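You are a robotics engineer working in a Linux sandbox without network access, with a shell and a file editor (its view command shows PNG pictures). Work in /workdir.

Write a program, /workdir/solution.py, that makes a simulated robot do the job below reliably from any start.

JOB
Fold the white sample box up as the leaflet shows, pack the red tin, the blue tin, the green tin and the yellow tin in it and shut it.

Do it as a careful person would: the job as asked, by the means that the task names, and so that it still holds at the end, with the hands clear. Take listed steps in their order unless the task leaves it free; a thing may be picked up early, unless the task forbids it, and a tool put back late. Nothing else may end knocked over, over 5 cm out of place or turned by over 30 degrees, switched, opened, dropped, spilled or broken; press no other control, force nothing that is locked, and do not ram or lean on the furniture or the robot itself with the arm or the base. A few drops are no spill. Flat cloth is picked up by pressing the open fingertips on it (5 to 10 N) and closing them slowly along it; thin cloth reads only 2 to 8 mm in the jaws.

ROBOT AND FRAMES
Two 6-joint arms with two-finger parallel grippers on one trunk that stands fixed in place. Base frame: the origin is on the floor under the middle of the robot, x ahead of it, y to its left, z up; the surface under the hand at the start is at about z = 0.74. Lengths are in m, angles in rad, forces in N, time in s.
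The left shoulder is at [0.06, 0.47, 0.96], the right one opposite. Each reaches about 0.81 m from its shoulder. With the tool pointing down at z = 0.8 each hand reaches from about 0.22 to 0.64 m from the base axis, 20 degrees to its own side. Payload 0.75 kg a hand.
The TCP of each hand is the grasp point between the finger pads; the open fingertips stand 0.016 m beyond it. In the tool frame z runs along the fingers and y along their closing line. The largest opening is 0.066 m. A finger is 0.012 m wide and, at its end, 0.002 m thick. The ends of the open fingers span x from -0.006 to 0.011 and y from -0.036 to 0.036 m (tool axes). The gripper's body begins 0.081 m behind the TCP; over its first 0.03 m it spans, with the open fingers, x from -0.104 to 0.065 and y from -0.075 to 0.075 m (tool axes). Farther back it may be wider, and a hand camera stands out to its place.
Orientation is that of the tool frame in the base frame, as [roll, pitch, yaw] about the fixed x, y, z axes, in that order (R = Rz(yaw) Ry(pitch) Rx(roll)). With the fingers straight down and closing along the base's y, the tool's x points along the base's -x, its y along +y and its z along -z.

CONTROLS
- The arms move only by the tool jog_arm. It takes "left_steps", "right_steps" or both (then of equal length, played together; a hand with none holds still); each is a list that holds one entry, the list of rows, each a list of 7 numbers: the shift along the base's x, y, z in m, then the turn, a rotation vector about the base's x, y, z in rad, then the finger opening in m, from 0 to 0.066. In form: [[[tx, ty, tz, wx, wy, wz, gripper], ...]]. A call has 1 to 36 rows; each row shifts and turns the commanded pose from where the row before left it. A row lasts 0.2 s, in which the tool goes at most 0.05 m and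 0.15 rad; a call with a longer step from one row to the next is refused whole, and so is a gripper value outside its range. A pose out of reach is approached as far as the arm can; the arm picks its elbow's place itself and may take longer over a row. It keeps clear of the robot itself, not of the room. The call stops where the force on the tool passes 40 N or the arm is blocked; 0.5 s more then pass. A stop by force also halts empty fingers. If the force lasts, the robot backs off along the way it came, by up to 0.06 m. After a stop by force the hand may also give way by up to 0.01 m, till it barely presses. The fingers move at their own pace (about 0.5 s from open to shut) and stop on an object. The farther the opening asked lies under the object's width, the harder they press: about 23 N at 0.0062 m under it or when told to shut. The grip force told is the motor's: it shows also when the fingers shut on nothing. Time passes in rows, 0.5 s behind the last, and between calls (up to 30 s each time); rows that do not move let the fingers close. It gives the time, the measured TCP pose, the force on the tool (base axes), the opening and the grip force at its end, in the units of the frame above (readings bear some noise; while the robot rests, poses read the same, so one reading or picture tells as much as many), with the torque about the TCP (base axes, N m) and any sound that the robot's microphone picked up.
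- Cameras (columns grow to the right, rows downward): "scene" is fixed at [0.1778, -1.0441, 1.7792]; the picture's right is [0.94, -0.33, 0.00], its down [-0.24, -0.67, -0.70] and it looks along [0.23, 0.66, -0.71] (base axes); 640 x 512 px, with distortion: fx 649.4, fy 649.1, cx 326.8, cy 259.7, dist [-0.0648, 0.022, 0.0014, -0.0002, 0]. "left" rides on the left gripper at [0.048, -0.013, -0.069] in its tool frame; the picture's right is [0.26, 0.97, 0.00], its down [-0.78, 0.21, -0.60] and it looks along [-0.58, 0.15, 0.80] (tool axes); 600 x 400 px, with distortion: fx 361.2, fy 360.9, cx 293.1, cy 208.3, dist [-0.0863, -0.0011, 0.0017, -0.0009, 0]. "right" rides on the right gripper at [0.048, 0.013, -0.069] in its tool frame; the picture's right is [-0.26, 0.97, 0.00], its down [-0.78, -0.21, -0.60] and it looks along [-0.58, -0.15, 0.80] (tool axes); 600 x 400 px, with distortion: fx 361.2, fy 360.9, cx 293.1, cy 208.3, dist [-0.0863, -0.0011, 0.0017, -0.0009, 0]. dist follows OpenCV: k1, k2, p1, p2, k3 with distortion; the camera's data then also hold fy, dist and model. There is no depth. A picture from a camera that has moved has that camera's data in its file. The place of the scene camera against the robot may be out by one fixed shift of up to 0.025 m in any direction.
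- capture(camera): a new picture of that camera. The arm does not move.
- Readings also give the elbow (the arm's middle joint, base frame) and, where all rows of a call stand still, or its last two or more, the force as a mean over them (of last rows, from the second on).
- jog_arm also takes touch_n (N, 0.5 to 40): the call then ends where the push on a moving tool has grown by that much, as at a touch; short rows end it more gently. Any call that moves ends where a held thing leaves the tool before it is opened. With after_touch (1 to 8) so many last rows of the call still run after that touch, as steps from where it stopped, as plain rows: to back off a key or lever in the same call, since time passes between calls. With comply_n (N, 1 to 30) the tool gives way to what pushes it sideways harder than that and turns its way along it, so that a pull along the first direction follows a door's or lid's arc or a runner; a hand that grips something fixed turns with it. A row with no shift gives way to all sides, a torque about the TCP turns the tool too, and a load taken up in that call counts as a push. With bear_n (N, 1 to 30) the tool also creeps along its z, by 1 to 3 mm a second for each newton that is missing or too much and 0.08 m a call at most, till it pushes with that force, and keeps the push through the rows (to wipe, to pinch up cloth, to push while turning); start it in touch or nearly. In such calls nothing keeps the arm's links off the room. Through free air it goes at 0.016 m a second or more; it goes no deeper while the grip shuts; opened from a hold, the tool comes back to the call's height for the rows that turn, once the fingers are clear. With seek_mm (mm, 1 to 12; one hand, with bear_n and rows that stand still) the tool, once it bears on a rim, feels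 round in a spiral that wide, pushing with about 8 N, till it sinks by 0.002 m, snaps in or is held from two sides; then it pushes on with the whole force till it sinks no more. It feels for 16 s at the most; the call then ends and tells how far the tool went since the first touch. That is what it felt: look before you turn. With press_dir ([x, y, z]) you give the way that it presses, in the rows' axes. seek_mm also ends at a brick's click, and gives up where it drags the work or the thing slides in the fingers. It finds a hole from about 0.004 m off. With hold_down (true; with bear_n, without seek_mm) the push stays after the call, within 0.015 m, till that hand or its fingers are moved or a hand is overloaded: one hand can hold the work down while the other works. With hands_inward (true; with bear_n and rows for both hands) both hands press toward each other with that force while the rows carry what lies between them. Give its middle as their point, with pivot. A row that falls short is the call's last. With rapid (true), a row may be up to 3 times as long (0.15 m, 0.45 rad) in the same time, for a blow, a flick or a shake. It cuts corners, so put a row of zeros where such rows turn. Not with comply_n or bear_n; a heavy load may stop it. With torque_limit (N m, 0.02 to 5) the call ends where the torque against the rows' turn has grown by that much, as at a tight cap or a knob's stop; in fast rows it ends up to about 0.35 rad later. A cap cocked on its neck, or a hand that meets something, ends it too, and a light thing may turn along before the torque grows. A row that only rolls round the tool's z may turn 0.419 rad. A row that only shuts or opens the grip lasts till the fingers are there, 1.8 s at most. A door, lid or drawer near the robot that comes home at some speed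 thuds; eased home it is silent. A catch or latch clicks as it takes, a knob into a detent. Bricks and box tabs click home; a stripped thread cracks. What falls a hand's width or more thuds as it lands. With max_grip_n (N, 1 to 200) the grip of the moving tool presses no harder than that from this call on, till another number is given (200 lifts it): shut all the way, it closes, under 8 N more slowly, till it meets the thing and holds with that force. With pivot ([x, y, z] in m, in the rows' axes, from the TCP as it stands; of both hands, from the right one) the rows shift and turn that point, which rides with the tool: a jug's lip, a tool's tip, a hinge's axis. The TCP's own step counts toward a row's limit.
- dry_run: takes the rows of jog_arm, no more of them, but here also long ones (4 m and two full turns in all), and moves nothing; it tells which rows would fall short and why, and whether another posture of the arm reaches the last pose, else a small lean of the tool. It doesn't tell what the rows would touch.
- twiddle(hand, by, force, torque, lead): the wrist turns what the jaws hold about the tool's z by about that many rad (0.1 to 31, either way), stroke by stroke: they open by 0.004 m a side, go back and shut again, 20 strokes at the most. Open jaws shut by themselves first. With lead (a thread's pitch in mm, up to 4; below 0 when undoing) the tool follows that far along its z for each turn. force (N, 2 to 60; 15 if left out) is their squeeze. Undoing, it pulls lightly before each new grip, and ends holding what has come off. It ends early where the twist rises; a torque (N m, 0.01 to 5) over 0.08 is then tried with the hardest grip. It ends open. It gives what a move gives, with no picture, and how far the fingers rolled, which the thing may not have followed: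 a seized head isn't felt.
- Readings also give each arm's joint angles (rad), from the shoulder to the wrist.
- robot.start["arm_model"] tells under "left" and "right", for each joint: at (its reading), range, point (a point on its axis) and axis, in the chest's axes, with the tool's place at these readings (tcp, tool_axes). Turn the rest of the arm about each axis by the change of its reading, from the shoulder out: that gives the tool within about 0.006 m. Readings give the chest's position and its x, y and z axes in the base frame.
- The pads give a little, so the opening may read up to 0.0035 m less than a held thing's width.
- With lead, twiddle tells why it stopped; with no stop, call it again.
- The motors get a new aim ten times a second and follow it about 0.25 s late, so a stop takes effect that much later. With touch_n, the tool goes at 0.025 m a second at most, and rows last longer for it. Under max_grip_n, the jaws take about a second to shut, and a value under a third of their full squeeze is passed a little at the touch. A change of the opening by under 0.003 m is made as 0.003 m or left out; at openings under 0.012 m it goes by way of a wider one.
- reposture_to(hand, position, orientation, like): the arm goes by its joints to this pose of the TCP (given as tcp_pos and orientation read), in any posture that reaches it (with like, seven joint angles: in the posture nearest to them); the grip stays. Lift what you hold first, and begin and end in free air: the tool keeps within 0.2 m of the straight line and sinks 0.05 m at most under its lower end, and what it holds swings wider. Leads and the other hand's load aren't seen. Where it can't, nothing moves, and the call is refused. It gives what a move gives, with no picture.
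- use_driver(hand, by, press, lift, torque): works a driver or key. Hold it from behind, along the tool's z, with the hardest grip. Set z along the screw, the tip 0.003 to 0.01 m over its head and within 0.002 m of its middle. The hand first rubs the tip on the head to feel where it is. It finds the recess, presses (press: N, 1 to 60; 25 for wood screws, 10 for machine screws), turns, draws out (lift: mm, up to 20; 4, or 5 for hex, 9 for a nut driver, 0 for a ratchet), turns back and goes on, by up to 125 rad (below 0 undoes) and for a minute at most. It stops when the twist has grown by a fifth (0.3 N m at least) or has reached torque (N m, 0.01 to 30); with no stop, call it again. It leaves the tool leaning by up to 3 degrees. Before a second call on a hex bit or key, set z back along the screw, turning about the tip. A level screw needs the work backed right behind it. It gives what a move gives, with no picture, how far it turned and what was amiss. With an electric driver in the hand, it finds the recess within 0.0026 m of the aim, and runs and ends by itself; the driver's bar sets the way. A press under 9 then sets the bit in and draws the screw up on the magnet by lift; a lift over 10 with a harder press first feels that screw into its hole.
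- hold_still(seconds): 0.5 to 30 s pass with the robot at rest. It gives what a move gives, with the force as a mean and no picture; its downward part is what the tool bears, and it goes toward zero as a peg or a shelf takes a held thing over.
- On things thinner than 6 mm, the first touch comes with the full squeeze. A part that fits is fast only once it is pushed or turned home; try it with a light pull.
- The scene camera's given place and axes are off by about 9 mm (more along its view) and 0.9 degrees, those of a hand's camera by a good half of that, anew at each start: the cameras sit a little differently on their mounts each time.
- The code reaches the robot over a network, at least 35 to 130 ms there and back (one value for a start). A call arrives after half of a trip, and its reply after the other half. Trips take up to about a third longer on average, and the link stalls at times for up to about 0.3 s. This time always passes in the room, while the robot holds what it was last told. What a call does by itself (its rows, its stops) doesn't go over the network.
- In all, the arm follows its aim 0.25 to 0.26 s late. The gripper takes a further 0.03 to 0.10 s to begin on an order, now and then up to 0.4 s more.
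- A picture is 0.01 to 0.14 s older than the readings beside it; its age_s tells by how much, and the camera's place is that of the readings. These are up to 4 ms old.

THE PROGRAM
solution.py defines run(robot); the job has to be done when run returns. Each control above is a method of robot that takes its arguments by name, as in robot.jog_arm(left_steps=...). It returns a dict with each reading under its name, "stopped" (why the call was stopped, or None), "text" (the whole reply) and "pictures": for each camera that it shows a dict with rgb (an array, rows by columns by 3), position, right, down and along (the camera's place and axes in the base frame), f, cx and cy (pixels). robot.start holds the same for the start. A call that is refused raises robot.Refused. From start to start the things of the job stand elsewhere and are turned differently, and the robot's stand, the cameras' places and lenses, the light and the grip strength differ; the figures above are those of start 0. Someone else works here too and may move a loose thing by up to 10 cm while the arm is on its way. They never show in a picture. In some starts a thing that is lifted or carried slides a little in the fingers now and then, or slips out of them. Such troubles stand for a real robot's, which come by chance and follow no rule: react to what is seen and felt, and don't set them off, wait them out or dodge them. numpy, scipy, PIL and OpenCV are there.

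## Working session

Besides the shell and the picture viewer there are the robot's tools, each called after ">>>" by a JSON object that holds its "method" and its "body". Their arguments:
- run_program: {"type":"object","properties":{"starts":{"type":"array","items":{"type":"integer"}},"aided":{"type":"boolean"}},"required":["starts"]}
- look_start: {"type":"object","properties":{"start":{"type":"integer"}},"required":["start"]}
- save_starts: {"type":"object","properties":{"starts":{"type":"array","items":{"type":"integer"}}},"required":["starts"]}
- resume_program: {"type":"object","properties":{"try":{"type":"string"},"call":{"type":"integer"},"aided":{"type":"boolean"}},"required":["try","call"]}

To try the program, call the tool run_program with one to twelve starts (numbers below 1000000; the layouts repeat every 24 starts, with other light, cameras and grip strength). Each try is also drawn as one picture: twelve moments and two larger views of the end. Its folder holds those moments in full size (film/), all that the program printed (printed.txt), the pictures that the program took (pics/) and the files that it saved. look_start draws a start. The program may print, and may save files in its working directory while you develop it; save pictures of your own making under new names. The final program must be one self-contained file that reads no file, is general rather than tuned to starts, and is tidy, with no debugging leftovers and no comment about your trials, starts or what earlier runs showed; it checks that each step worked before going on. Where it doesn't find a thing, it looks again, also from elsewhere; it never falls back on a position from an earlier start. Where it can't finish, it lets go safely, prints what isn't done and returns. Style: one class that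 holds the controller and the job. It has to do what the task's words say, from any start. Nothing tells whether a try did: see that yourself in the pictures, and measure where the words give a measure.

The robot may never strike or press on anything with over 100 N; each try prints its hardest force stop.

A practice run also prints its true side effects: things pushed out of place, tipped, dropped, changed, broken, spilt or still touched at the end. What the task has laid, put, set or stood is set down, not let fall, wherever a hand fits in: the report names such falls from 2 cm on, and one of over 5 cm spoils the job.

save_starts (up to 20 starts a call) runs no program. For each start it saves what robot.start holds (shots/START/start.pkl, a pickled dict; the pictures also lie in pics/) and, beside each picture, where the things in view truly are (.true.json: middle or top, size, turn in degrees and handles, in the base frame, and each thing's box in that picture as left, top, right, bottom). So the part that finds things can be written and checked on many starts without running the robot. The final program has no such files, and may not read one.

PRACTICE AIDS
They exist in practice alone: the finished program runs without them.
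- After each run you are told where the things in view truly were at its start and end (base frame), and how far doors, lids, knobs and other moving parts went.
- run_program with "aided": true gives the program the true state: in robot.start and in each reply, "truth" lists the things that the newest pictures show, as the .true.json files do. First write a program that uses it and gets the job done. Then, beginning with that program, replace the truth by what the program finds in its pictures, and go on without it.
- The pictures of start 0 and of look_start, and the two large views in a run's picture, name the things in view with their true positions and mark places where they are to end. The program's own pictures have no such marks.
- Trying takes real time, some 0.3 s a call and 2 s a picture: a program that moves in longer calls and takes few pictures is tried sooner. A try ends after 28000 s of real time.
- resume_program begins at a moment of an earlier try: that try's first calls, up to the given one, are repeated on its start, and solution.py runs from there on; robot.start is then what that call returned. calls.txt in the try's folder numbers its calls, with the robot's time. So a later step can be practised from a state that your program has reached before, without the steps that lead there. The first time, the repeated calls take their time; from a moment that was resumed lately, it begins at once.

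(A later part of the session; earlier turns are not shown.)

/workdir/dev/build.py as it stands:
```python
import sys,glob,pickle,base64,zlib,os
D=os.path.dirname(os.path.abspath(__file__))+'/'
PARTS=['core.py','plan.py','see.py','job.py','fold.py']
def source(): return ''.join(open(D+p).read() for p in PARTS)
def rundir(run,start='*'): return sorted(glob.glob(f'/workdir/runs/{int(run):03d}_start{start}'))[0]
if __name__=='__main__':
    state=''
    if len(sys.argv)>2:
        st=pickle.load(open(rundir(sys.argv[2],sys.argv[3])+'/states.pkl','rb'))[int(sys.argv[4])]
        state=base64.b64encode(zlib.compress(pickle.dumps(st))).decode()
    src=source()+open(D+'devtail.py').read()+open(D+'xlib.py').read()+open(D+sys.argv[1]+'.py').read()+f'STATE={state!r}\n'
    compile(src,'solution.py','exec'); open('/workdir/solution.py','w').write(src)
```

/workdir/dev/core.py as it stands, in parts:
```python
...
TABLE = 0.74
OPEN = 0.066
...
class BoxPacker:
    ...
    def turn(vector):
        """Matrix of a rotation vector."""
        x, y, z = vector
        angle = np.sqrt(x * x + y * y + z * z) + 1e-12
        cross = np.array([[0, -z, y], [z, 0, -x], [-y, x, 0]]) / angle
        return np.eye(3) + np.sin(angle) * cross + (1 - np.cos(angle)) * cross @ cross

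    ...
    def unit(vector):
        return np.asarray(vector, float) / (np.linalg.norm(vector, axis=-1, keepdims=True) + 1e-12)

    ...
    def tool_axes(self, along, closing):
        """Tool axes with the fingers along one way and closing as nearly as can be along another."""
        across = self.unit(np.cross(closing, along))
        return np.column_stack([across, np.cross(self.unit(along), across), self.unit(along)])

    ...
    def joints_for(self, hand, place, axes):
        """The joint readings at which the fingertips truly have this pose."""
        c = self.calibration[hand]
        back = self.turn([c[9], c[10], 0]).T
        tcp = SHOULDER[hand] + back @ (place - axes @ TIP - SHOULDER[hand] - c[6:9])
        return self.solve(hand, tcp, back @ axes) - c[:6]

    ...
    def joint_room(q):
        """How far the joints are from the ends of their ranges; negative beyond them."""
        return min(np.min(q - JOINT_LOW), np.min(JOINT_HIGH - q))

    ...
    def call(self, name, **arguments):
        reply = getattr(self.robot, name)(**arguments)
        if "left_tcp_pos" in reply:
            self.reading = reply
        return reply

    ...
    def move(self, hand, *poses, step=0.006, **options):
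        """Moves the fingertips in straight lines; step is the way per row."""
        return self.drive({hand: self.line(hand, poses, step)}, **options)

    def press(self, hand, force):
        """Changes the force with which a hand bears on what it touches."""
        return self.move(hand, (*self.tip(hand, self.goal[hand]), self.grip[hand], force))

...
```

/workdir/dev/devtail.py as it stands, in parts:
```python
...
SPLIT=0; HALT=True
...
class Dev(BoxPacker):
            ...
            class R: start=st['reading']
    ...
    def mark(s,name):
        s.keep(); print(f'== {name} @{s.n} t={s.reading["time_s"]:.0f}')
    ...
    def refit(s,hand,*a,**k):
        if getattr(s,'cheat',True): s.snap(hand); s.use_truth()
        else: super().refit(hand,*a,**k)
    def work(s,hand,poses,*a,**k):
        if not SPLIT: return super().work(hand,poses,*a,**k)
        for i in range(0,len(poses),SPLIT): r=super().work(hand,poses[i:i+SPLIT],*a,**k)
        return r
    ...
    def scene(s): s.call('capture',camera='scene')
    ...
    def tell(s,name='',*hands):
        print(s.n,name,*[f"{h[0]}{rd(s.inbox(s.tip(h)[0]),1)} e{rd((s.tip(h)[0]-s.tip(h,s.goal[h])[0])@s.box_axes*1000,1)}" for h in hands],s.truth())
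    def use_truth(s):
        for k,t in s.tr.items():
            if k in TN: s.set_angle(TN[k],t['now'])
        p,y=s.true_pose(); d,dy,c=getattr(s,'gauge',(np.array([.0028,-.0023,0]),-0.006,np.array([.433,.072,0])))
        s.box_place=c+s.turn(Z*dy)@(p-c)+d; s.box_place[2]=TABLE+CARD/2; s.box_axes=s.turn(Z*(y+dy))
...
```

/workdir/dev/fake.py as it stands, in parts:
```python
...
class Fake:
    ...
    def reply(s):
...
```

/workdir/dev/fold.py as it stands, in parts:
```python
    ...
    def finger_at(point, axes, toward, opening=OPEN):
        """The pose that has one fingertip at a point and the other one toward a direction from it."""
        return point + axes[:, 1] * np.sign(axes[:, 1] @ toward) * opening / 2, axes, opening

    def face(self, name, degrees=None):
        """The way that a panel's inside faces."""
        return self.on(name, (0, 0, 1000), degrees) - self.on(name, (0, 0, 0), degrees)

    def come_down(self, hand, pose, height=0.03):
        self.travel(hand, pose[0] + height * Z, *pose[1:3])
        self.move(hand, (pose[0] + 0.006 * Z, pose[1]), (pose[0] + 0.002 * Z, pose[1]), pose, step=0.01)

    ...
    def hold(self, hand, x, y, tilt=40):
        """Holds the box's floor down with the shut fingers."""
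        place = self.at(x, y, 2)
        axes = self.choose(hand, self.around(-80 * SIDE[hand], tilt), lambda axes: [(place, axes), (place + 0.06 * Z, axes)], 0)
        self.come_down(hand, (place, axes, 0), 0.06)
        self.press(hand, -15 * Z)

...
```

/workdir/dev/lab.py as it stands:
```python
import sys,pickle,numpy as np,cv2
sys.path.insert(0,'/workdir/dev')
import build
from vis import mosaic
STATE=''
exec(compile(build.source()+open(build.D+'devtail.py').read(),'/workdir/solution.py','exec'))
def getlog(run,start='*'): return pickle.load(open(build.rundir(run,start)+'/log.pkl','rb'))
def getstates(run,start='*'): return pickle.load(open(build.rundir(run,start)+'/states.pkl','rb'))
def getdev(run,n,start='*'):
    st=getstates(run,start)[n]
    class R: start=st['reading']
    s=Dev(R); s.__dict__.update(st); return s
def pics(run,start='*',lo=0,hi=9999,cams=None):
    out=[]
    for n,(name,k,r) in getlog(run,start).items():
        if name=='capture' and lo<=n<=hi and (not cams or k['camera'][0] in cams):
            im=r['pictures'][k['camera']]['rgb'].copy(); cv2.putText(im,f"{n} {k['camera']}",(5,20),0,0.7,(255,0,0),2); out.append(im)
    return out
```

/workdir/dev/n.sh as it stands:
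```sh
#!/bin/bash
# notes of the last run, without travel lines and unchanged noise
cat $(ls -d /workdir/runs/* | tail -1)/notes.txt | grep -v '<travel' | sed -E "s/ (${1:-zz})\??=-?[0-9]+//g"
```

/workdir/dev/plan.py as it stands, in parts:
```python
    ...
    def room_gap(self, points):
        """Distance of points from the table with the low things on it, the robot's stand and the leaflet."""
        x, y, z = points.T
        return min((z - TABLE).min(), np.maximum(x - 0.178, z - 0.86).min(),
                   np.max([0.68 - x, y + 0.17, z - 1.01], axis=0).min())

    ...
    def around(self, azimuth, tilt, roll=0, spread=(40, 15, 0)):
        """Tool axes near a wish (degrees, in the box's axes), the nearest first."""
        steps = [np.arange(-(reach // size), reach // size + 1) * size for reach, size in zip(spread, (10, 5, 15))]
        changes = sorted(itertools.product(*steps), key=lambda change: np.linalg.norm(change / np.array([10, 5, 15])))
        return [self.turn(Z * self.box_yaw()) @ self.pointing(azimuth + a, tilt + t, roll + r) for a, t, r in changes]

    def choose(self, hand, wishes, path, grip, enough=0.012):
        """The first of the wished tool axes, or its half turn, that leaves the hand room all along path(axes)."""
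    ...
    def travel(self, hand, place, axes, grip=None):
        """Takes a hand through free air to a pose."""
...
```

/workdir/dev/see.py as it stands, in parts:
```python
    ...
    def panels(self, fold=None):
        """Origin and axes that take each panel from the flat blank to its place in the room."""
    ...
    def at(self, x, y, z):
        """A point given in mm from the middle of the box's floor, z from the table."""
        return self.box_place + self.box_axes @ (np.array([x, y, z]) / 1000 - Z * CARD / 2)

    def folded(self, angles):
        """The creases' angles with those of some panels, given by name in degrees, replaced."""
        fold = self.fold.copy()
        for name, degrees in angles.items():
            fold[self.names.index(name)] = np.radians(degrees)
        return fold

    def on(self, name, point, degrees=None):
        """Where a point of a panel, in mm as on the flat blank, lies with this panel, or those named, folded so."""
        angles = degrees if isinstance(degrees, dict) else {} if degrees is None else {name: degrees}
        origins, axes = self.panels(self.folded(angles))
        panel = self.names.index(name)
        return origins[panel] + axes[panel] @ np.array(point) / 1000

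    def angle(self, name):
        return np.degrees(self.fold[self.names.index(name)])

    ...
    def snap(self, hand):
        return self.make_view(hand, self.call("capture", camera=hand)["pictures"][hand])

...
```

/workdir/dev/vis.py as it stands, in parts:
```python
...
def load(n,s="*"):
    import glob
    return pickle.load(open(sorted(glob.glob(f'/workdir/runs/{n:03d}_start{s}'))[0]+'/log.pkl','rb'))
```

>>> {"method": "resume_program", "body": {"try": "034_start7", "call": 235, "aided": true}}

```text
start 7: the program ran to its end; ended at 640 s after 17 calls; force stops 0; side effects: none; picture: runs/037_start7/film.png
truly, at the start (base frame, m): white sample box middle [0.433, 0.072, 0.741], turned 1.0 degrees; red tin middle [0.402, -0.24, 0.754], turned -100.0 degrees; white sample box inside top [0.433, 0.074, 0.743], turned 1.0 degrees; blue tin middle [0.479, -0.237, 0.754], turned -91.0 degrees; green tin middle [0.557, -0.234, 0.754], turned -82.0 degrees; yellow tin middle [0.635, -0.231, 0.754], turned -73.0 degrees; white sample box left side middle [0.321, 0.07, 0.741], turned to 0.0 degrees (shut 90.0, open 0.0); tin carrier middle [0.518, -0.235, 0.743], turned -88.0 degrees; green cloth middle [0.51, -0.414, 0.758], its own corners [[0.488, -0.306, 0.741], [0.493, -0.423, 0.745], [0.501, -0.579, 0.741], [0.6, -0.346, 0.741]], 38% lying open; white sample box left front ear middle [0.324, -0.032, 0.741], turned to -0.0 degrees (shut 90.0, open 0.0); white sample box left back ear middle [0.32, 0.17, 0.741], turned to 0.0 degrees (shut 90.0, open 0.0); white sample box front wall middle [0.435, -0.029, 0.741], turned to -0.0 degrees (shut 90.0, open 0.0); white sample box wall top middle [0.436, -0.052, 0.741], turned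 to -0.0 degrees (shut 90.0, open 0.0); white sample box back wall middle [0.43, 0.174, 0.741], turned to -0.0 degrees (shut 90.0, open 0.0); white sample box inner wall middle [0.436, -0.074, 0.741], turned to -0.0 degrees (shut 90.0, open 0.0); white sample box right side middle [0.544, 0.075, 0.741], turned to 0.0 degrees (shut 90.0, open 0.0)
truly, at the end (base frame, m): white sample box middle [0.403, 0.003, 0.741], turned 0.0 degrees; red tin middle [0.402, -0.24, 0.754], turned -100.0 degrees; white sample box inside top [0.403, 0.005, 0.743], turned 0.0 degrees; blue tin middle [0.479, -0.237, 0.754], turned -91.0 degrees; green tin middle [0.557, -0.234, 0.754], turned -82.0 degrees; yellow tin middle [0.635, -0.231, 0.754], turned -73.0 degrees; white sample box lid flap middle [0.403, 0.292, 0.742], turned to 0.0 degrees (shut 90.0, open 0.0); green cloth middle [0.51, -0.414, 0.758], its own corners [[0.488, -0.306, 0.741], [0.493, -0.423, 0.745], [0.501, -0.579, 0.741], [0.6, -0.346, 0.741]], 38% lying open; white sample box left lid wing middle [0.301, 0.203, 0.742], turned to 0.0 degrees (shut 90.0, open 0.0); white sample box lid middle [0.403, 0.201, 0.741], turned to 0.0 degrees (shut 90.0, open 0.0); folded blue t-shirt middle [0.537, 0.522, 0.769], turned -89.0 degrees; tin carrier middle [0.518, -0.235, 0.743], turned -88.0 degrees; folded blue t-shirt middle [0.542, 0.527, 0.749], turned -91.0 degrees; white sample box right lid wing middle [0.505, 0.203, 0.742], turned to 0.0 degrees (shut 90.0, open 0.0); white sample box wall top middle [0.404, -0.075, 0.781], turned to 82.4 degrees (shut 90.0, open 0.0); white sample box left back ear middle [0.334, 0.084, 0.761], turned to 82.9 degrees (shut 90.0, open 0.0)
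truly, parts that move: white sample box left side turns from 90 (shut) to 0 (open) degrees: 0 at the start, 0 to 90.1 on the way, 90.1 at the end; white sample box left front ear turns from 90 (shut) to 0 (open) degrees: -0 at the start, -0 to 89.6 on the way, 89.5 at the end; white sample box left back ear turns from 90 (shut) to 0 (open) degrees: 0 at the start, 0 to 83 on the way, 82.9 at the end; white sample box front wall turns from 90 (shut) to 0 (open) degrees: -0 at the start, -0 to 90.1 on the way, 89.3 at the end; white sample box wall top turns from 90 (shut) to 0 (open) degrees: -0 at the start, -0 to 82.4 on the way, 82.4 at the end; white sample box back wall turns from 90 (shut) to 0 (open) degrees: -0 at the start, -0 to -0 on the way, -0 at the end; white sample box inner wall turns from 90 (shut) to 0 (open) degrees: -0 at the start, -0 to 108.9 on the way, 96.4 at the end; white sample box right side turns from 90 (shut) to 0 (open) degrees: 0 at the start, 0 to 90.1 on the way, 90.1 at the end
236 light r[0.6, -77.7, 9.9] e[1.6, 1.0, 2.9] box [404, 2, 741] y0 t0 sL=90 feL=90 beL=83 front=90 rim=72 inner=108 sR=90 beR=84 feR?=89
237 heard click, click
237 8 r[-0.8, -77.6, 2.6] e[0.2, 1.1, -0.4] box [404, 2, 741] y0 t0 sL=90 feL=90 beL=83 front=90 rim=82 inner=98 sR=90 beR=84 feR?=89
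[-2.7, -1.4, 12.3]
238 14 r[-0.7, -77.5, 2.5] e[0.3, 1.2, -0.5] box [404, 2, 741] y0 t0 sL=90 feL=90 beL=83 front=90 rim=82 inner=98 sR=90 beR=84 feR?=89
[-0.4, 0.4, 20.2]
241  box [405, 2, 741] y0 t0 sL=90 feL=90 beL=83 front=89 rim=82 inner=97 sR=90 beR=84 feR?=89
244 pressed r[-0.3, -75.6, 41.9] e[-0.3, 0.9, -1.1] box [405, 2, 741] y0 t0 sL=90 feL=90 beL=83 front=89 rim=82 inner=96 sR=90 beR=84 feR?=89
0.2249, -0.271, 1.123]
right joints allow a turn about the tool's z of: [2.094, -3.84]
chest position: [-0.0005, -0.0001, 0.9601]
chest axes: [[1.0, 0.0, 0.0004], [0.0, 1.0, 0.0], [-0.0004, 0.0, 1.0]]
248  box [405, 2, 741] y0 t0 sL=90 feL=90 beL=83 front=89 rim=82 inner=96 sR=90 beR=84 feR?=89
252  box [403, 3, 741] y0 t0 sL?=90 feL?=90 beL=83 front?=89 rim=82 inner?=96 sR?=90 beR?=84 feR?=89
== end @252 t=640
```

```bash
cd /workdir
cat >> dev/xlib.py <<'E'
def hold_front(s,hand):
    p=s.at(0,-78,10); A=s.choose(hand,s.around(0,0,0,(0,0,0)),lambda A:[(p,A),(p+0.05*Z,A)],0.04)
    s.come_down(hand,(p,A,0.04),0.05); s.move(hand,(p,A,0),rest=3); s.press(hand,-10*Z)
def lidc(b,l,f=None): return {'back':b,'lid':l}|({} if f is None else {'flap':f})
def pry_lid(s,hand,push=7):
    inward=-s.box_axes[:,1]
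    def pose(A,tilt,depth,a,force=0,lift=0):
        axes=s.turn(s.box_axes[:,0]*np.radians(-tilt))@A
        point=s.on('flap',(0,300.5-depth,-1.5),lidc(a*.55,a*.4,a*.05))
        return *s.finger_at(point,axes,inward),force*inward+lift*Z
    def path(A):
        return [pose(A,13,-6,0),pose(A,13,-4,0,0,-3),pose(A,13,1,0,push,-4),pose(A,13,1,2,push,1),pose(A,20,1,6,push,1),pose(A,35,2,12,push*.7,1),pose(A,45,12,20,1,1),pose(A,45,30,30,0,1),pose(A,40,30,50,0,1),pose(A,30,30,70,0,0)]
    A=s.choose(hand,s.around(0,0,0,(0,10,0)),path,OPEN)
    s.come_down(hand,path(A)[0]); s.work(hand,path(A)[1:6],0.003); s.work(hand,path(A)[6:],0.008)
    s.call('hold_still',seconds=2)
    s.work(hand,[pose(A,40,30,50),pose(A,45,30,35),pose(A,45,-20,35)],0.012)
    s.fold=s.folded(lidc(22,15))
def push_back(s,hand):
    def pose(A,name,y,b,l,f=0,off=5):
        return s.on(name,(0,y,-off),lidc(b,l)),A,0,f*s.face(name,lidc(b,l))
    b,l=s.angle('back'),s.angle('lid')
    def path(A):
        return [pose(A,'lid',325,b,l,0,25),pose(A,'lid',265,b,l,0,15),pose(A,'lid',255,38,27),pose(A,'lid',245,52,35),pose(A,'lid',190,58,30,1),pose(A,'lid',140,68,20,2),pose(A,'back',112,78,15,4),pose(A,'back',110,90,15,6)]
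    A=s.choose(hand,s.around(-90,50,0,(0,5,0)),lambda A:[p for p in path(A)[:2]],0)
    if A[2,0]<0: A=A*[-1,-1,1]
    P=path(A); s.travel(hand,*P[0][:3]); s.work(hand,P[1:],0.008); s.call('hold_still',seconds=4)
    s.work(hand,[(*P[-2][:3],0*Z),(s.at(0,170,50),A),(s.at(0,260,90),A)],0.012)
    s.fold=s.folded(lidc(52,15))
def paxes(s,name,angles={}): return s.panels(s.folded(angles))[1][s.names.index(name)]
def twist(s,hand,name,point,along,bent,rest,seconds=3):
    along=paxes(s,name)@s.unit(along); start={n:s.angle(n) for n in bent}
    def pose(A,angles,g=0.001): return s.on(name,point,angles),paxes(s,name,angles)@paxes(s,name).T@A,g
    def mix(a,b,n): return [{k:a[k]+(b[k]-a[k])*t for k in a} for t in np.linspace(0,1,n)[1:]]
    def path(A): return [(pose(A,{})[0]-0.035*along,A,0.03),pose(A,{},0.03),*[pose(A,{})]*3,*(pose(A,c) for c in mix(start,bent,10))]
    A=s.choose(hand,[s.tool_axes(along,s.face(name))],lambda A:path(A)[:2],0.03)
    A=max((A,A*[-1,-1,1]),key=lambda A:min(s.joint_room(s.joints_for(hand,*p[:2])) for p in path(A)))
    P=path(A); s.travel(hand,*P[0]); s.move(hand,P[1]); s.snap(hand); s.work(hand,P[2:],0.008); s.call('hold_still',seconds=seconds); s.scene()
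    s.work(hand,[pose(A,c) for c in mix(bent,rest,5)]+[pose(A,rest,0.03)]*3,0.008)
    p,B,_=pose(A,rest); s.move(hand,(p-0.045*B[:,2],B),step=0.012); s.fold=s.folded(rest)
E
cat > dev/x9.py <<'E'
def exp(s):
    global SPLIT
    s.use_truth(); hold_front(s,'right'); s.use_truth(); s.mark('held'); SPLIT=2
    pry_lid(s,'left'); s.refit('left'); s.tell(); s.mark('pried')
    push_back(s,'left'); s.refit('left'); s.scene(); s.use_truth(); s.tell(); s.mark('back'); SPLIT=3
    for n,x in(('wing right',1),('wing left',-1)):
        twist(s,'left',n,(x*108,244,0),(-x*0.3,-1,0),{n:130},{n:74}); s.refit('left'); s.tell(); s.mark(n)
    twist(s,'left','flap',(0,281,0),(0,-1,0),lidc(25,0,120),lidc(45,8,68)); s.refit('left'); s.tell(); s.mark('flap'); s.scene()
E
python3 dev/build.py x9 37 7 252; python3 dev/fake.py | grep -e why -e Unf -e '!!' -e Error -e ==
```

```text
== held @257 t=14
== pried @267 t=35
== back @276 t=54
== wing right @289 t=73
== wing left @303 t=96
== flap @316 t=117
```

>>> {"method": "resume_program", "body": {"try": "037_start7", "call": 252, "aided": true}}

```text
start 7: the program ran to its end; ended at 704 s after 26 calls; force stops 0; side effects: sample box front is still touched; sample box inner is still touched; picture: runs/038_start7/film.png
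truly, at the start (base frame, m): white sample box middle [0.433, 0.072, 0.741], turned 1.0 degrees; red tin middle [0.402, -0.24, 0.754], turned -100.0 degrees; white sample box inside top [0.433, 0.074, 0.743], turned 1.0 degrees; blue tin middle [0.479, -0.237, 0.754], turned -91.0 degrees; green tin middle [0.557, -0.234, 0.754], turned -82.0 degrees; yellow tin middle [0.635, -0.231, 0.754], turned -73.0 degrees; white sample box left side middle [0.321, 0.07, 0.741], turned to 0.0 degrees (shut 90.0, open 0.0); tin carrier middle [0.518, -0.235, 0.743], turned -88.0 degrees; green cloth middle [0.51, -0.414, 0.758], its own corners [[0.488, -0.306, 0.741], [0.493, -0.423, 0.745], [0.501, -0.579, 0.741], [0.6, -0.346, 0.741]], 38% lying open; white sample box left front ear middle [0.324, -0.032, 0.741], turned to -0.0 degrees (shut 90.0, open 0.0); white sample box left back ear middle [0.32, 0.17, 0.741], turned to 0.0 degrees (shut 90.0, open 0.0); white sample box front wall middle [0.435, -0.029, 0.741], turned to -0.0 degrees (shut 90.0, open 0.0); white sample box wall top middle [0.436, -0.052, 0.741], turned to -0.0 degrees (shut 90.0, open 0.0); white sample box back wall middle [0.43, 0.174, 0.741], turned to -0.0 degrees (shut 90.0, open 0.0); white sample box inner wall middle [0.436, -0.074, 0.741], turned to -0.0 degrees (shut 90.0, open 0.0); white sample box right side middle [0.544, 0.075, 0.741], turned to 0.0 degrees (shut 90.0, open 0.0)
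truly, at the end (base frame, m): white sample box middle [0.408, -0.005, 0.741], turned 0.0 degrees; red tin middle [0.402, -0.24, 0.754], turned -100.0 degrees; white sample box inside top [0.408, -0.003, 0.743], turned 0.0 degrees; blue tin middle [0.479, -0.237, 0.754], turned -91.0 degrees; green tin middle [0.557, -0.234, 0.754], turned -82.0 degrees; yellow tin middle [0.635, -0.231, 0.754], turned -73.0 degrees; white sample box inner wall middle [0.408, -0.08, 0.762], turned to 97.2 degrees (shut 90.0, open 0.0); white sample box front wall middle [0.408, -0.086, 0.761], turned to 90.6 degrees (shut 90.0, open 0.0); white sample box wall top middle [0.408, -0.083, 0.781], turned to 83.5 degrees (shut 90.0, open 0.0); white sample box left side middle [0.316, -0.005, 0.761], turned to 90.1 degrees (shut 90.0, open 0.0); white sample box lid flap middle [0.408, 0.157, 0.905], turned to 3.3 degrees (shut 90.0, open 0.0); white sample box lid middle [0.408, 0.135, 0.816], turned to 75.4 degrees (shut 90.0, open 0.0); white sample box left lid wing middle [0.306, 0.136, 0.818], turned to 0.0 degrees (shut 90.0, open 0.0); white sample box left back ear middle [0.338, 0.076, 0.761], turned to 83.0 degrees (shut 90.0, open 0.0); white sample box right lid wing middle [0.509, 0.136, 0.818], turned to 0.0 degrees (shut 90.0, open 0.0); white sample box back wall middle [0.408, 0.096, 0.741], turned to -0.0 degrees (shut 90.0, open 0.0)
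truly, parts that move: white sample box left side turns from 90 (shut) to 0 (open) degrees: 0 at the start, 0 to 90.1 on the way, 90.1 at the end; white sample box left front ear turns from 90 (shut) to 0 (open) degrees: -0 at the start, -0 to 90 on the way, 89.8 at the end; white sample box left back ear turns from 90 (shut) to 0 (open) degrees: 0 at the start, 0 to 89.2 on the way, 83 at the end; white sample box front wall turns from 90 (shut) to 0 (open) degrees: -0 at the start, -0 to 90.6 on the way, 90.6 at the end; white sample box wall top turns from 90 (shut) to 0 (open) degrees: -0 at the start, -0 to 83.5 on the way, 83.5 at the end; white sample box back wall turns from 90 (shut) to 0 (open) degrees: -0 at the start, -0 to 12.1 on the way, -0 at the end; white sample box inner wall turns from 90 (shut) to 0 (open) degrees: -0 at the start, -0 to 108.9 on the way, 97.2 at the end; white sample box right side turns from 90 (shut) to 0 (open) degrees: 0 at the start, 0 to 90.1 on the way, 90.1 at the end
== held @257 t=653
268  box [407, -5, 741] y0 t0 sL=90 feL?=90 beL=83 front=90 rim=83 inner=97 sR=90 flap=40 lid=21 beR=84 feR=90
== pried @268 t=677
278  box [408, -5, 741] y0 t0 sL=90 feL?=90 beL=83 front=91 rim=84 inner=97 sR=90 flap=3 lid=75 beR?=89 feR?=90
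== back @278 t=704
  why (joints, room, card, arm): [145, 4, -4, 142, 12, 16, 180, 49, 146] at [1, 0, 0, 0, 0, 1, 1, 1, 1]
  why (joints, room, card, arm): [146, 3, -7, 142, 12, 144, 169, 49, 146] at [1, 0, 0, 0, 0, 0, 1, 1, 1]
Traceback (most recent call last):
  File "solution.py", line 1028, in run
  File "solution.py", line 1135, in exp
  File "solution.py", line 1124, in twist
  File "solution.py", line 990, in choose
  File "solution.py", line 372, in choose
<run_path>.Unfinished: the left hand has no room for its work

== end @278 t=704
```

```bash
cd /workdir && dev/n.sh 'sL|sR|feL|feR|front|rim|inner|beR' | sed -E 's/ r\[[^]]*\] e\[[^]]*\] g[0-9]+ F[0-9]+//' | tail -60
```

```text
255: box [403, 3, 741] y0 t0 beL=83 <come_down
256: box [403, 2, 742] y0 t0 beL=83 <hold_front
257: box [403, 2, 742] y0 t0 beL=83 <hold_front
259: l[-2, 275, 8] e[-2, 0, 0] g66 F7 box [403, 2, 742] y0 t0 beL?=83 <come_down
260: l[-1, 272, 8] e[-1, 5, 0] g66 F24 box [403, 2, 742] y0 t0 beL?=83 <work
261: l[0, 272, 29] e[0, 5, -2] g66 F14 box [403, 2, 741] y0 t0 beL?=83 lid=4 <work
262: l[1, 273, 59] e[1, 5, 0] g66 F12 box [404, 2, 741] y0 t0 beL?=83 lid=8 <work
263: l[12, 246, 113] e[12, 18, 7] g66 F15 box [409, -7, 741] y-1 t0 beL?=83 flap=32 lid=24 <work
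264: l[3, 147, 180] e[3, 3, 1] g66 F12 box [407, -6, 741] y0 t0 beL?=83 flap=69 lid=47 <work
265: box [407, -6, 741] y0 t0 beL?=83 flap=68 lid=49 <pry_lid
266: l[2, 224, 120] e[2, 3, 2] g66 F7 box [407, -5, 741] y0 t0 beL?=83 flap=74 lid=25 <work
267: l[-1, 262, 146] e[-1, 0, -1] g66 F13 box [407, -5, 741] y0 t0 beL=83 flap=40 lid=21 <work
270: l[0, 175, 142] e[0, 1, -3] g0 F9 box [407, -5, 742] y0 t0 beL?=83 flap=40 lid=57 <work
271: l[-2, 110, 104] e[-2, 1, 0] g0 F6 box [407, -5, 742] y0 t0 beL?=83 back=12 flap=40 lid=87 <work
272: l[0, 89, 40] e[0, -4, 10] g0 F21 box [407, -5, 741] y0 t0 beL=83 flap?=40 lid=132 <work
273: l[0, 87, 39] e[0, 0, 9] g0 F30 box [407, -5, 741] y0 t0 beL=86 flap?=40 lid=135 <work
274: box [408, -5, 741] y0 t0 beL=89 flap?=40 lid=136 <push_back
275: l[-1, 170, 49] e[-1, 0, -1] g0 F14 box [408, -5, 741] y0 t0 beL?=89 flap=3 lid=75 <work
276: l[-1, 260, 89] e[-1, 0, -1] g0 F13 box [408, -5, 741] y0 t0 beL?=89 flap=3 lid=75 <work
```

```bash
cd /workdir
python3 - <<'E'
p='/workdir/dev/xlib.py'; s=open(p).read()
s=s[:s.index('def pry_lid')]+'''def pry_lid(s,hand,push=7):
    inward=-s.box_axes[:,1]
    def pose(A,depth,a,force=0,lift=0):
        axes=s.turn(s.box_axes[:,0]*np.radians(-np.interp(a,[0,12,55],[13,30,15])))@A
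        point=s.on('flap',(0,300.5-depth,-1.5),lidc(0,a,0))
        return *s.finger_at(point,axes,inward),s.turn(s.box_axes[:,0]*np.radians(a))@(force*inward+lift*Z)
    def path(A):
        return [pose(A,-6,0),pose(A,-4,0,0,-3),pose(A,1,0,push,-4),pose(A,1,2,push,1),pose(A,1,6,push*.7,1),*(pose(A,2,a,2,1) for a in(12,25,40,55))]
    A=s.choose(hand,s.around(0,0,0,(0,10,0)),path,OPEN)
    s.come_down(hand,path(A)[0]); s.work(hand,path(A)[1:5],0.003); s.work(hand,path(A)[5:],0.008)
    s.call('hold_still',seconds=2)
    s.work(hand,[pose(A,0,55),pose(A,-25,50)],0.012)
    s.fold=s.folded(lidc(0,28))
def pull_lid(s,hand):
    def pose(A,b,l,g=0,pull=0,y=262):
        c=lidc(b,l); R=paxes(s,'lid',c)
        return s.on('lid',(0,y,0),c),R@paxes(s,'lid').T@A,g,pull*R[:,1]
    b,l=s.angle('back'),s.angle('lid')
    def path(A): return [pose(A,b,l,.05,0,320),pose(A,b,l,.05),*[pose(A,b,l)]*4,pose(A,5,45,0,4),pose(A,25,45,0,5),pose(A,45,40,0,5),pose(A,65,30,0,6)]
    A=s.choose(hand,[s.tool_axes(-paxes(s,'lid')[:,1],s.face('lid'))],path,.05); P=path(A)
    s.travel(hand,*P[0][:3]); s.work(hand,P[1:],0.008); s.call('hold_still',seconds=3)
    s.work(hand,[pose(A,55,25),pose(A,38,22),*[pose(A,38,22,.05)]*3,pose(A,38,22,.05,0,320)],0.012)
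    s.fold=s.folded(lidc(37,22))
def push_back(s,hand):
    def pose(A,name,y,b,l,f=0,off=5):
        return s.on(name,(0,y,-off),lidc(b,l)),A,0,f*s.face(name,lidc(b,l))
    b,l=s.angle('back'),s.angle('lid')
    def path(A):
        return [pose(A,'lid',325,b,l,0,40),pose(A,'lid',255,b,l,0,15),pose(A,'lid',220,b,80-b),pose(A,'lid',140,b,80-b,0,8),pose(A,'back',120,b,80-b,0,12),pose(A,'back',114,b+10,30,3,7),pose(A,'back',112,70,25,4),pose(A,'back',110,90,25,6)]
    A=s.choose(hand,s.around(-90,50,0,(0,5,0)),lambda A:[p for p in path(A)[:2]],0)
    if A[2,0]<0: A=A*[-1,-1,1]
    A=s.turn(X*np.radians(8))@A
    P=path(A); s.travel(hand,*P[0][:3]); s.work(hand,P[1:],0.008); s.call('hold_still',seconds=4)
    s.work(hand,[(*P[-2][:3],0*Z),(s.at(0,170,50),A),(s.at(0,260,90),A)],0.012)
    s.fold=s.folded(lidc(52,22))
def paxes(s,name,angles={}): return s.panels(s.folded(angles))[1][s.names.index(name)]
def twist(s,hand,name,point,along,bent,rest,lean=0,seconds=3):
    along=paxes(s,name)@s.unit(along); start={n:s.angle(n) for n in bent}
    def pose(A,angles,g=0.001):
        t=np.radians(lean)*(angles.get(name,start[name])-start[name])/(bent[name]-start[name])
        return s.on(name,point,angles),paxes(s,name,angles)@s.turn(Z*t)@paxes(s,name).T@A,g
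    def mix(a,b,n): return [{k:a[k]+(b[k]-a[k])*t for k in a} for t in np.linspace(0,1,n)[1:]]
    def path(A): return [(pose(A,{})[0]-0.035*along,A,0.03),pose(A,{},0.03),*[pose(A,{})]*3,*(pose(A,c) for c in mix(start,bent,10))]
    A=s.choose(hand,[s.tool_axes(along,s.face(name))],lambda A:path(A)[:2],0.03)
    A=max((A,A*[-1,-1,1]),key=lambda A:min(s.joint_room(s.joints_for(hand,*p[:2])) for p in path(A)))
    P=path(A); s.travel(hand,*P[0]); s.move(hand,P[1]); s.snap(hand); s.work(hand,P[2:],0.008); s.call('hold_still',seconds=seconds); s.scene()
    s.work(hand,[pose(A,c) for c in mix(bent,rest,5)]+[pose(A,rest,0.03)]*3,0.008)
    p,B,_=pose(A,rest); s.move(hand,(p-0.045*B[:,2],B),step=0.012); s.fold=s.folded(rest)
'''
open(p,'w').write(s)
E
cat > dev/x9.py <<'E'
def exp(s):
    global SPLIT
    s.use_truth(); s.hold('right',0,12); s.use_truth(); s.mark('held'); SPLIT=2
    pry_lid(s,'left'); s.refit('left'); s.mark('pried')
    pull_lid(s,'left'); s.refit('left'); s.mark('pulled')
    push_back(s,'left'); s.refit('left'); s.scene(); s.use_truth(); s.tell(); s.mark('back'); SPLIT=3
    for n,x in(('wing right',1),('wing left',-1)):
        twist(s,'left',n,(x*108,244,0),(0,-1,0),{n:130},{n:74},-x*20); s.refit('left'); s.mark(n)
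    twist(s,'left','flap',(0,281,0),(0,-1,0),lidc(45,-5,105),lidc(50,8,60)); s.refit('left'); s.tell(); s.mark('flap'); s.scene()
E
python3 dev/build.py x9 37 7 252; python3 dev/fake.py 2>&1 | grep -e why -e Unf -e '!!' -e Error -e ==
```

```text
== held @255 t=7
== pried @263 t=22
== pulled @273 t=42
== back @282 t=62
== wing right @295 t=81
== wing left @308 t=101
   !! arm gap 0.002
   !! arm gap 0.002
== flap @321 t=120
```

```bash
cd /workdir && sed -i 's/lidc(45,-5,105)/lidc(38,-5,102)/' dev/x9.py && python3 dev/build.py x9 37 7 252; python3 dev/fake.py 2>&1 | grep -e why -e Unf -e '!!' -e Error
```

```text
(no output)
```

>>> {"method": "resume_program", "body": {"try": "037_start7", "call": 252, "aided": true}}

```text
start 7: the program ran to its end; ended at 671 s after 14 calls; force stops 1, the hardest at 40 N; side effects: sample box is still touched; shirt pile is still touched; picture: runs/039_start7/film.png
truly, at the start (base frame, m): white sample box middle [0.433, 0.072, 0.741], turned 1.0 degrees; red tin middle [0.402, -0.24, 0.754], turned -100.0 degrees; white sample box inside top [0.433, 0.074, 0.743], turned 1.0 degrees; blue tin middle [0.479, -0.237, 0.754], turned -91.0 degrees; green tin middle [0.557, -0.234, 0.754], turned -82.0 degrees; yellow tin middle [0.635, -0.231, 0.754], turned -73.0 degrees; white sample box left side middle [0.321, 0.07, 0.741], turned to 0.0 degrees (shut 90.0, open 0.0); tin carrier middle [0.518, -0.235, 0.743], turned -88.0 degrees; green cloth middle [0.51, -0.414, 0.758], its own corners [[0.488, -0.306, 0.741], [0.493, -0.423, 0.745], [0.501, -0.579, 0.741], [0.6, -0.346, 0.741]], 38% lying open; white sample box left front ear middle [0.324, -0.032, 0.741], turned to -0.0 degrees (shut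 90.0, open 0.0); white sample box left back ear middle [0.32, 0.17, 0.741], turned to 0.0 degrees (shut 90.0, open 0.0); white sample box front wall middle [0.435, -0.029, 0.741], turned to -0.0 degrees (shut 90.0, open 0.0); white sample box wall top middle [0.436, -0.052, 0.741], turned to -0.0 degrees (shut 90.0, open 0.0); white sample box back wall middle [0.43, 0.174, 0.741], turned to -0.0 degrees (shut 90.0, open 0.0); white sample box inner wall middle [0.436, -0.074, 0.741], turned to -0.0 degrees (shut 90.0, open 0.0); white sample box right side middle [0.544, 0.075, 0.741], turned to 0.0 degrees (shut 90.0, open 0.0)
truly, at the end (base frame, m): white sample box middle [0.405, 0.005, 0.741], turned 0.0 degrees; red tin middle [0.402, -0.24, 0.754], turned -100.0 degrees; white sample box inside top [0.405, 0.007, 0.743], turned 0.0 degrees; blue tin middle [0.479, -0.237, 0.754], turned -91.0 degrees; green tin middle [0.557, -0.234, 0.754], turned -82.0 degrees; yellow tin middle [0.635, -0.231, 0.754], turned -73.0 degrees; white sample box lid flap middle [0.404, 0.279, 0.81], turned to 1.4 degrees (shut 90.0, open 0.0); white sample box inner wall middle [0.405, -0.07, 0.762], turned to 96.4 degrees (shut 90.0, open 0.0); white sample box wall top middle [0.405, -0.074, 0.781], turned to 82.4 degrees (shut 90.0, open 0.0); white sample box front wall middle [0.405, -0.077, 0.761], turned to 89.3 degrees (shut 90.0, open 0.0); white sample box left side middle [0.313, 0.005, 0.761], turned to 90.1 degrees (shut 90.0, open 0.0); white sample box right side middle [0.496, 0.005, 0.761], turned to 90.1 degrees (shut 90.0, open 0.0); white sample box back wall middle [0.405, 0.106, 0.741], turned to -0.0 degrees (shut 90.0, open 0.0); white sample box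 left back ear middle [0.335, 0.086, 0.761], turned to 82.9 degrees (shut 90.0, open 0.0); white sample box lid middle [0.404, 0.196, 0.773], turned to 24.0 degrees (shut 90.0, open 0.0); white sample box right back ear middle [0.474, 0.086, 0.761], turned to 83.8 degrees (shut 90.0, open 0.0)
truly, parts that move: white sample box left side turns from 90 (shut) to 0 (open) degrees: 0 at the start, 0 to 90.1 on the way, 90.1 at the end; white sample box left front ear turns from 90 (shut) to 0 (open) degrees: -0 at the start, -0 to -0 on the way, -0 at the end; white sample box left back ear turns from 90 (shut) to 0 (open) degrees: 0 at the start, 0 to 82.9 on the way, 82.9 at the end; white sample box front wall turns from 90 (shut) to 0 (open) degrees: -0 at the start, -0 to 89.3 on the way, 89.3 at the end; white sample box wall top turns from 90 (shut) to 0 (open) degrees: -0 at the start, -0 to 82.4 on the way, 82.4 at the end; white sample box back wall turns from 90 (shut) to 0 (open) degrees: -0 at the start, -0 to 6.9 on the way, -0 at the end; white sample box inner wall turns from 90 (shut) to 0 (open) degrees: -0 at the start, -0 to 96.4 on the way, 96.4 at the end; white sample box right side turns from 90 (shut) to 0 (open) degrees: 0 at the start, 0 to 90.1 on the way, 90.1 at the end
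== held @255 t=647
== pried @264 t=664
266 STOP stopped in row 9 (left hand): the force on the tool passed its limit at 40 N (the readings are from after the 
Traceback (most recent call last):
  File "solution.py", line 1028, in run
  File "solution.py", line 1146, in exp
  File "solution.py", line 1114, in pull_lid
  File "solution.py", line 987, in work
  File "solution.py", line 831, in work
  File "solution.py", line 199, in drive
  File "solution.py", line 212, in play
  File "solution.py", line 966, in call
SystemError: stop

== end @266 t=671
```

```bash
cd /workdir && dev/n.sh 'sL|sR|feL|feR|front|rim|inner|beR|beL' | sed -E 's/ r\[[^]]*\] e\[[^]]*\] g[0-9]+ F[0-9]+//' | tail -70
```

```text
254: box [404, 4, 741] y0 t0 <come_down
255: box [404, 4, 741] y0 t0 <hold
257: l[0, 274, 8] e[0, 0, 1] g66 F6 box [404, 4, 741] y0 t0 <come_down
258: l[1, 272, 7] e[1, 5, 0] g66 F24 box [404, 5, 741] y0 t0 <work
259: l[1, 273, 29] e[1, 5, -2] g66 F15 box [404, 5, 741] y0 t0 back=2 lid=3 <work
260: l[1, 261, 88] e[1, 9, -2] g66 F14 box [404, 5, 741] y0 t0 back=7 flap=2 lid=15 <work
261: l[2, 196, 160] e[2, 4, 5] g66 F21 box [404, 4, 741] y0 t0 flap=2 lid=54 <work
262: box [404, 4, 741] y0 t0 flap=2 lid=55 <pry_lid
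263: l[0, 221, 166] e[0, -1, -1] g66 F14 box [404, 5, 741] y0 t0 flap=1 lid=20 <work
266: l[16, 262, 77] e[16, 9, 26] g49 F7 box [405, 5, 741] y0 t0 flap=1 lid=24 <work
```

```bash
cd /workdir && python3 - <<'E'
import json,glob
for st in range(24):
    seen={}
    for f in glob.glob(f'shots/{st}/pics/*.true.json')+glob.glob(f'shots/{st}/*.true.json'):
        T=json.load(open(f)); T=T if isinstance(T,list) else T.get('things',T)
        for t in T:
            if not any(w in t['name'] for w in('box','tin','leaflet','green')): seen[(t['name'][:22],tuple(t.get('centre',t.get('top',[]))))]=t.get('size')
    print(st,seen)
E
python3 - <<'E'
p='/workdir/dev/xlib.py'; s=open(p).read()
s=s.replace("[13,30,15]","[13,30,22]")
s=s.replace("""    s.call('hold_still',seconds=2)
    s.work(hand,[pose(A,0,55),pose(A,-25,50)],0.012)
    s.fold=s.folded(lidc(0,28))
def pull_lid(s,hand):""","""    s.fold=s.folded(lidc(0,70)); pull_lid(s,hand,path(A)[-1][1])
def pull_lid(s,hand,A):""")
s=s.replace("[pose(A,b,l,.05,0,320),pose(A,b,l,.05),*[pose(A,b,l)]*4,pose(A,5,45,0,4),pose(A,25,45,0,5),","[pose(A,b,l,OPEN,0,285),pose(A,b,l,OPEN),*[pose(A,b,l)]*4,pose(A,5,65,0,4),pose(A,25,55,0,5),")
s=s.replace("""    A=s.choose(hand,[s.tool_axes(-paxes(s,'lid')[:,1],s.face('lid'))],path,.05); P=path(A)
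    s.travel(hand,*P[0][:3]); s.work(hand,P[1:],0.008)""","""    P=path(A); s.work(hand,P,0.008)""")
open(p,'w').write(s)
E
```

```text
0 {}
1 {}
2 {}
3 {}
4 {}
5 {}
6 {}
7 {}
8 {}
9 {}
10 {}
11 {}
12 {}
13 {}
14 {}
15 {}
16 {}
17 {}
18 {}
19 {}
20 {}
21 {}
22 {}
23 {}
```

```bash
cd /workdir && find shots/3 -type f; python3 - <<'E'
import json,glob
for st in range(24):
    seen={}
    for f in glob.glob(f'shots/{st}/**/*.true.json',recursive=True):
        T=json.load(open(f))
        if isinstance(T,dict): T=[v for v in T.values() if isinstance(v,list) and v and isinstance(v[0],dict)][0]
        for t in T: seen[t['name'][:22]]=1
    if st<2: print(st,list(seen))
import sys; sys.path.insert(0,'dev')
from lab import *
s=getdev(37,252)
for k,t in s.tr.items():
    if 'shirt' in k or 'tin' in k or 'cloth' in k: print(t)
E
```

```text
shots/3/start.pkl
shots/3/pics/000_scene.png
shots/3/pics/000_left.json
shots/3/pics/000_left.png
shots/3/pics/000_scene.json
shots/3/pics/000_scene.true.json
shots/3/pics/000_right.true.json
shots/3/pics/000_right.png
shots/3/pics/000_left.true.json
shots/3/pics/000_right.json
0 ['white sample box', 'red tin', 'white sample box insid', 'blue tin', 'green tin', 'yellow tin', 'tin carrier', 'green cloth', 'white sample box left ', 'white sample box back ', 'white sample box inner', 'white sample box wall ', 'leaflet']
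1 ['white sample box', 'red tin', 'white sample box insid', 'blue tin', 'green tin', 'yellow tin', 'white sample box back ', 'white sample box left ', 'white sample box lid', 'white sample box right', 'green cloth', 'white sample box front']
{'name': 'red tin', 'centre': [0.402, -0.24, 0.754], 'size': [0.048, 0.048, 0.017], 'yaw': -100.0, 'tilt': 0, 'foot_top_z': [0.746, 0.763], 'n': 252}
{'name': 'blue tin', 'centre': [0.479, -0.237, 0.754], 'size': [0.048, 0.048, 0.017], 'yaw': -91.0, 'tilt': 0, 'foot_top_z': [0.746, 0.763], 'n': 252}
{'name': 'green tin', 'centre': [0.557, -0.234, 0.754], 'size': [0.048, 0.048, 0.017], 'yaw': -82.0, 'tilt': 0, 'foot_top_z': [0.746, 0.763], 'n': 252}
{'name': 'yellow tin', 'centre': [0.635, -0.231, 0.754], 'size': [0.048, 0.048, 0.017], 'yaw': -73.0, 'tilt': 0, 'foot_top_z': [0.746, 0.763], 'n': 252}
{'name': 'tin carrier', 'centre': [0.518, -0.235, 0.743], 'size': [0.07, 0.31, 0.006], 'yaw': -88.0, 'tilt': 0, 'foot_top_z': [0.74, 0.746], 'n': 252}
{'name': 'green cloth', 'centre': [0.51, -0.414, 0.758], 'corners': [[0.501, -0.579, 0.741], [0.591, -0.515, 0.742], [0.6, -0.346, 0.741], [0.44, -0.322, 0.741]], 'top_z': 0.797, 'own_corners': [[0.488, -0.306, 0.741], [0.493, -0.423, 0.745], [0.501, -0.579, 0.741], [0.6, -0.346, 0.741]], 'lies_open': 0.38, 'n': 252}
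{'name': 'folded blue t-shirt', 'centre': [0.542, 0.527, 0.749], 'size': [0.286, 0.372, 0.02], 'yaw': -91.0, 'tilt': 0, 'foot_top_z': [0.736, 0.762], 'n': 252}
```

View /workdir/runs/039_start7/film.png

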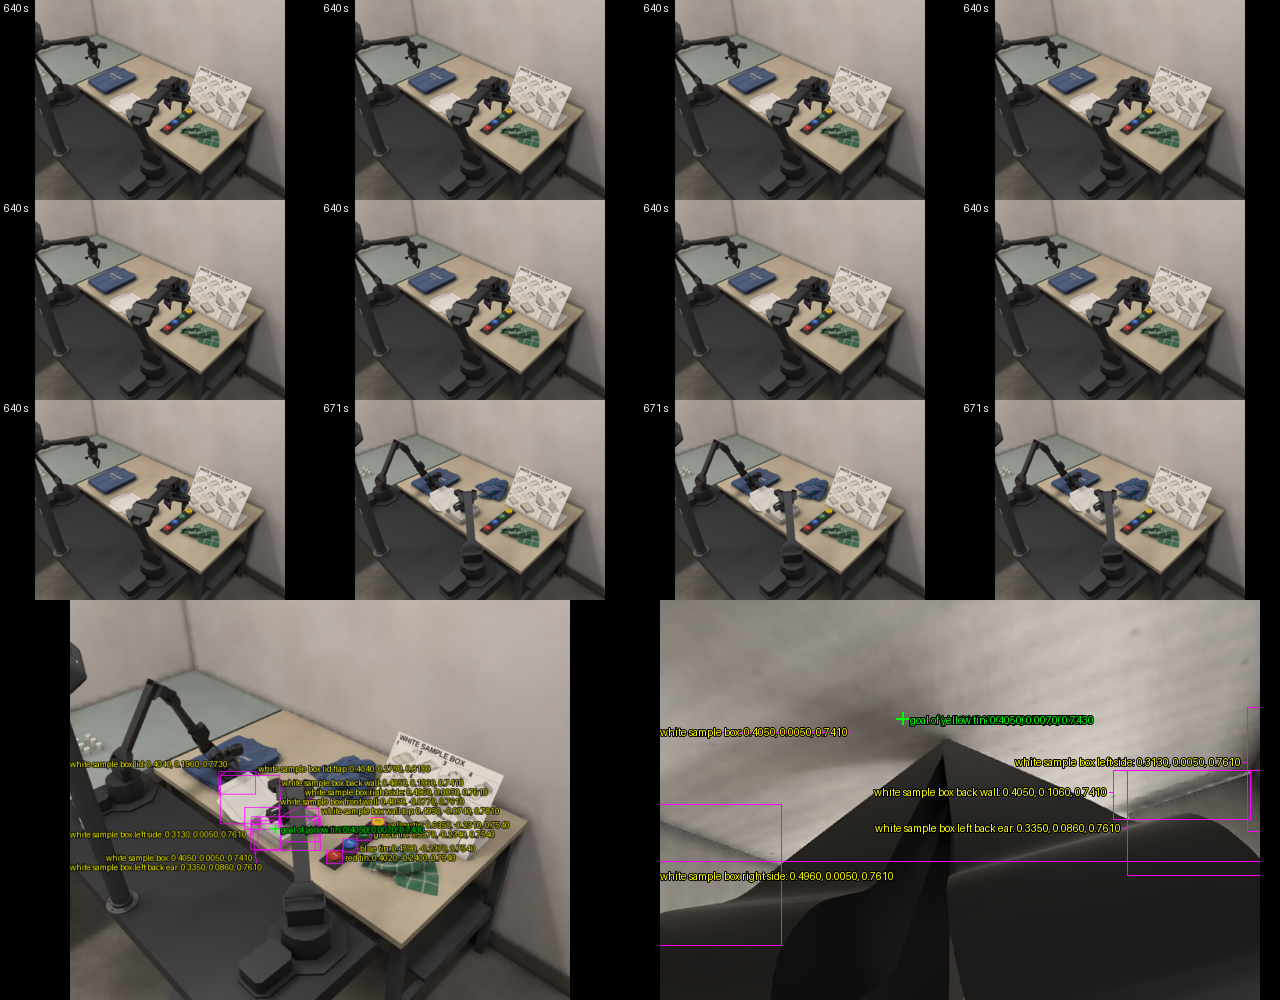

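```bash
cd /workdir && python3 - <<'E'
p='/workdir/dev/plan.py'; s=open(p).read()
s=s.replace('''from the table with the low things on it, the robot's stand and the leaflet."""''','''from the table, the cloths around the work, the robot's stand and the leaflet."""''')
s=s.replace('''        return min((z - TABLE).min(), np.maximum(x - 0.178, z - 0.86).min(),
''','''        cloths = np.maximum(np.minimum(0.32 - np.abs(y), np.maximum(0.57 - x, -0.17 - y)), z - 0.79)
        return min((z - TABLE).min(), cloths.min(), np.maximum(x - 0.178, z - 0.86).min(),
''')
open(p,'w').write(s)
E
sed -i "s/s.use_truth(); s.hold('right',0,12); //" dev/x9.py;  python3 dev/build.py x9 39 7 255; python3 dev/fake.py 2>&1 | grep -e why -e Unf -e '!!' -e Error
```

```text
TypeError: pull_lid() missing 1 required positional argument: 'A'
```

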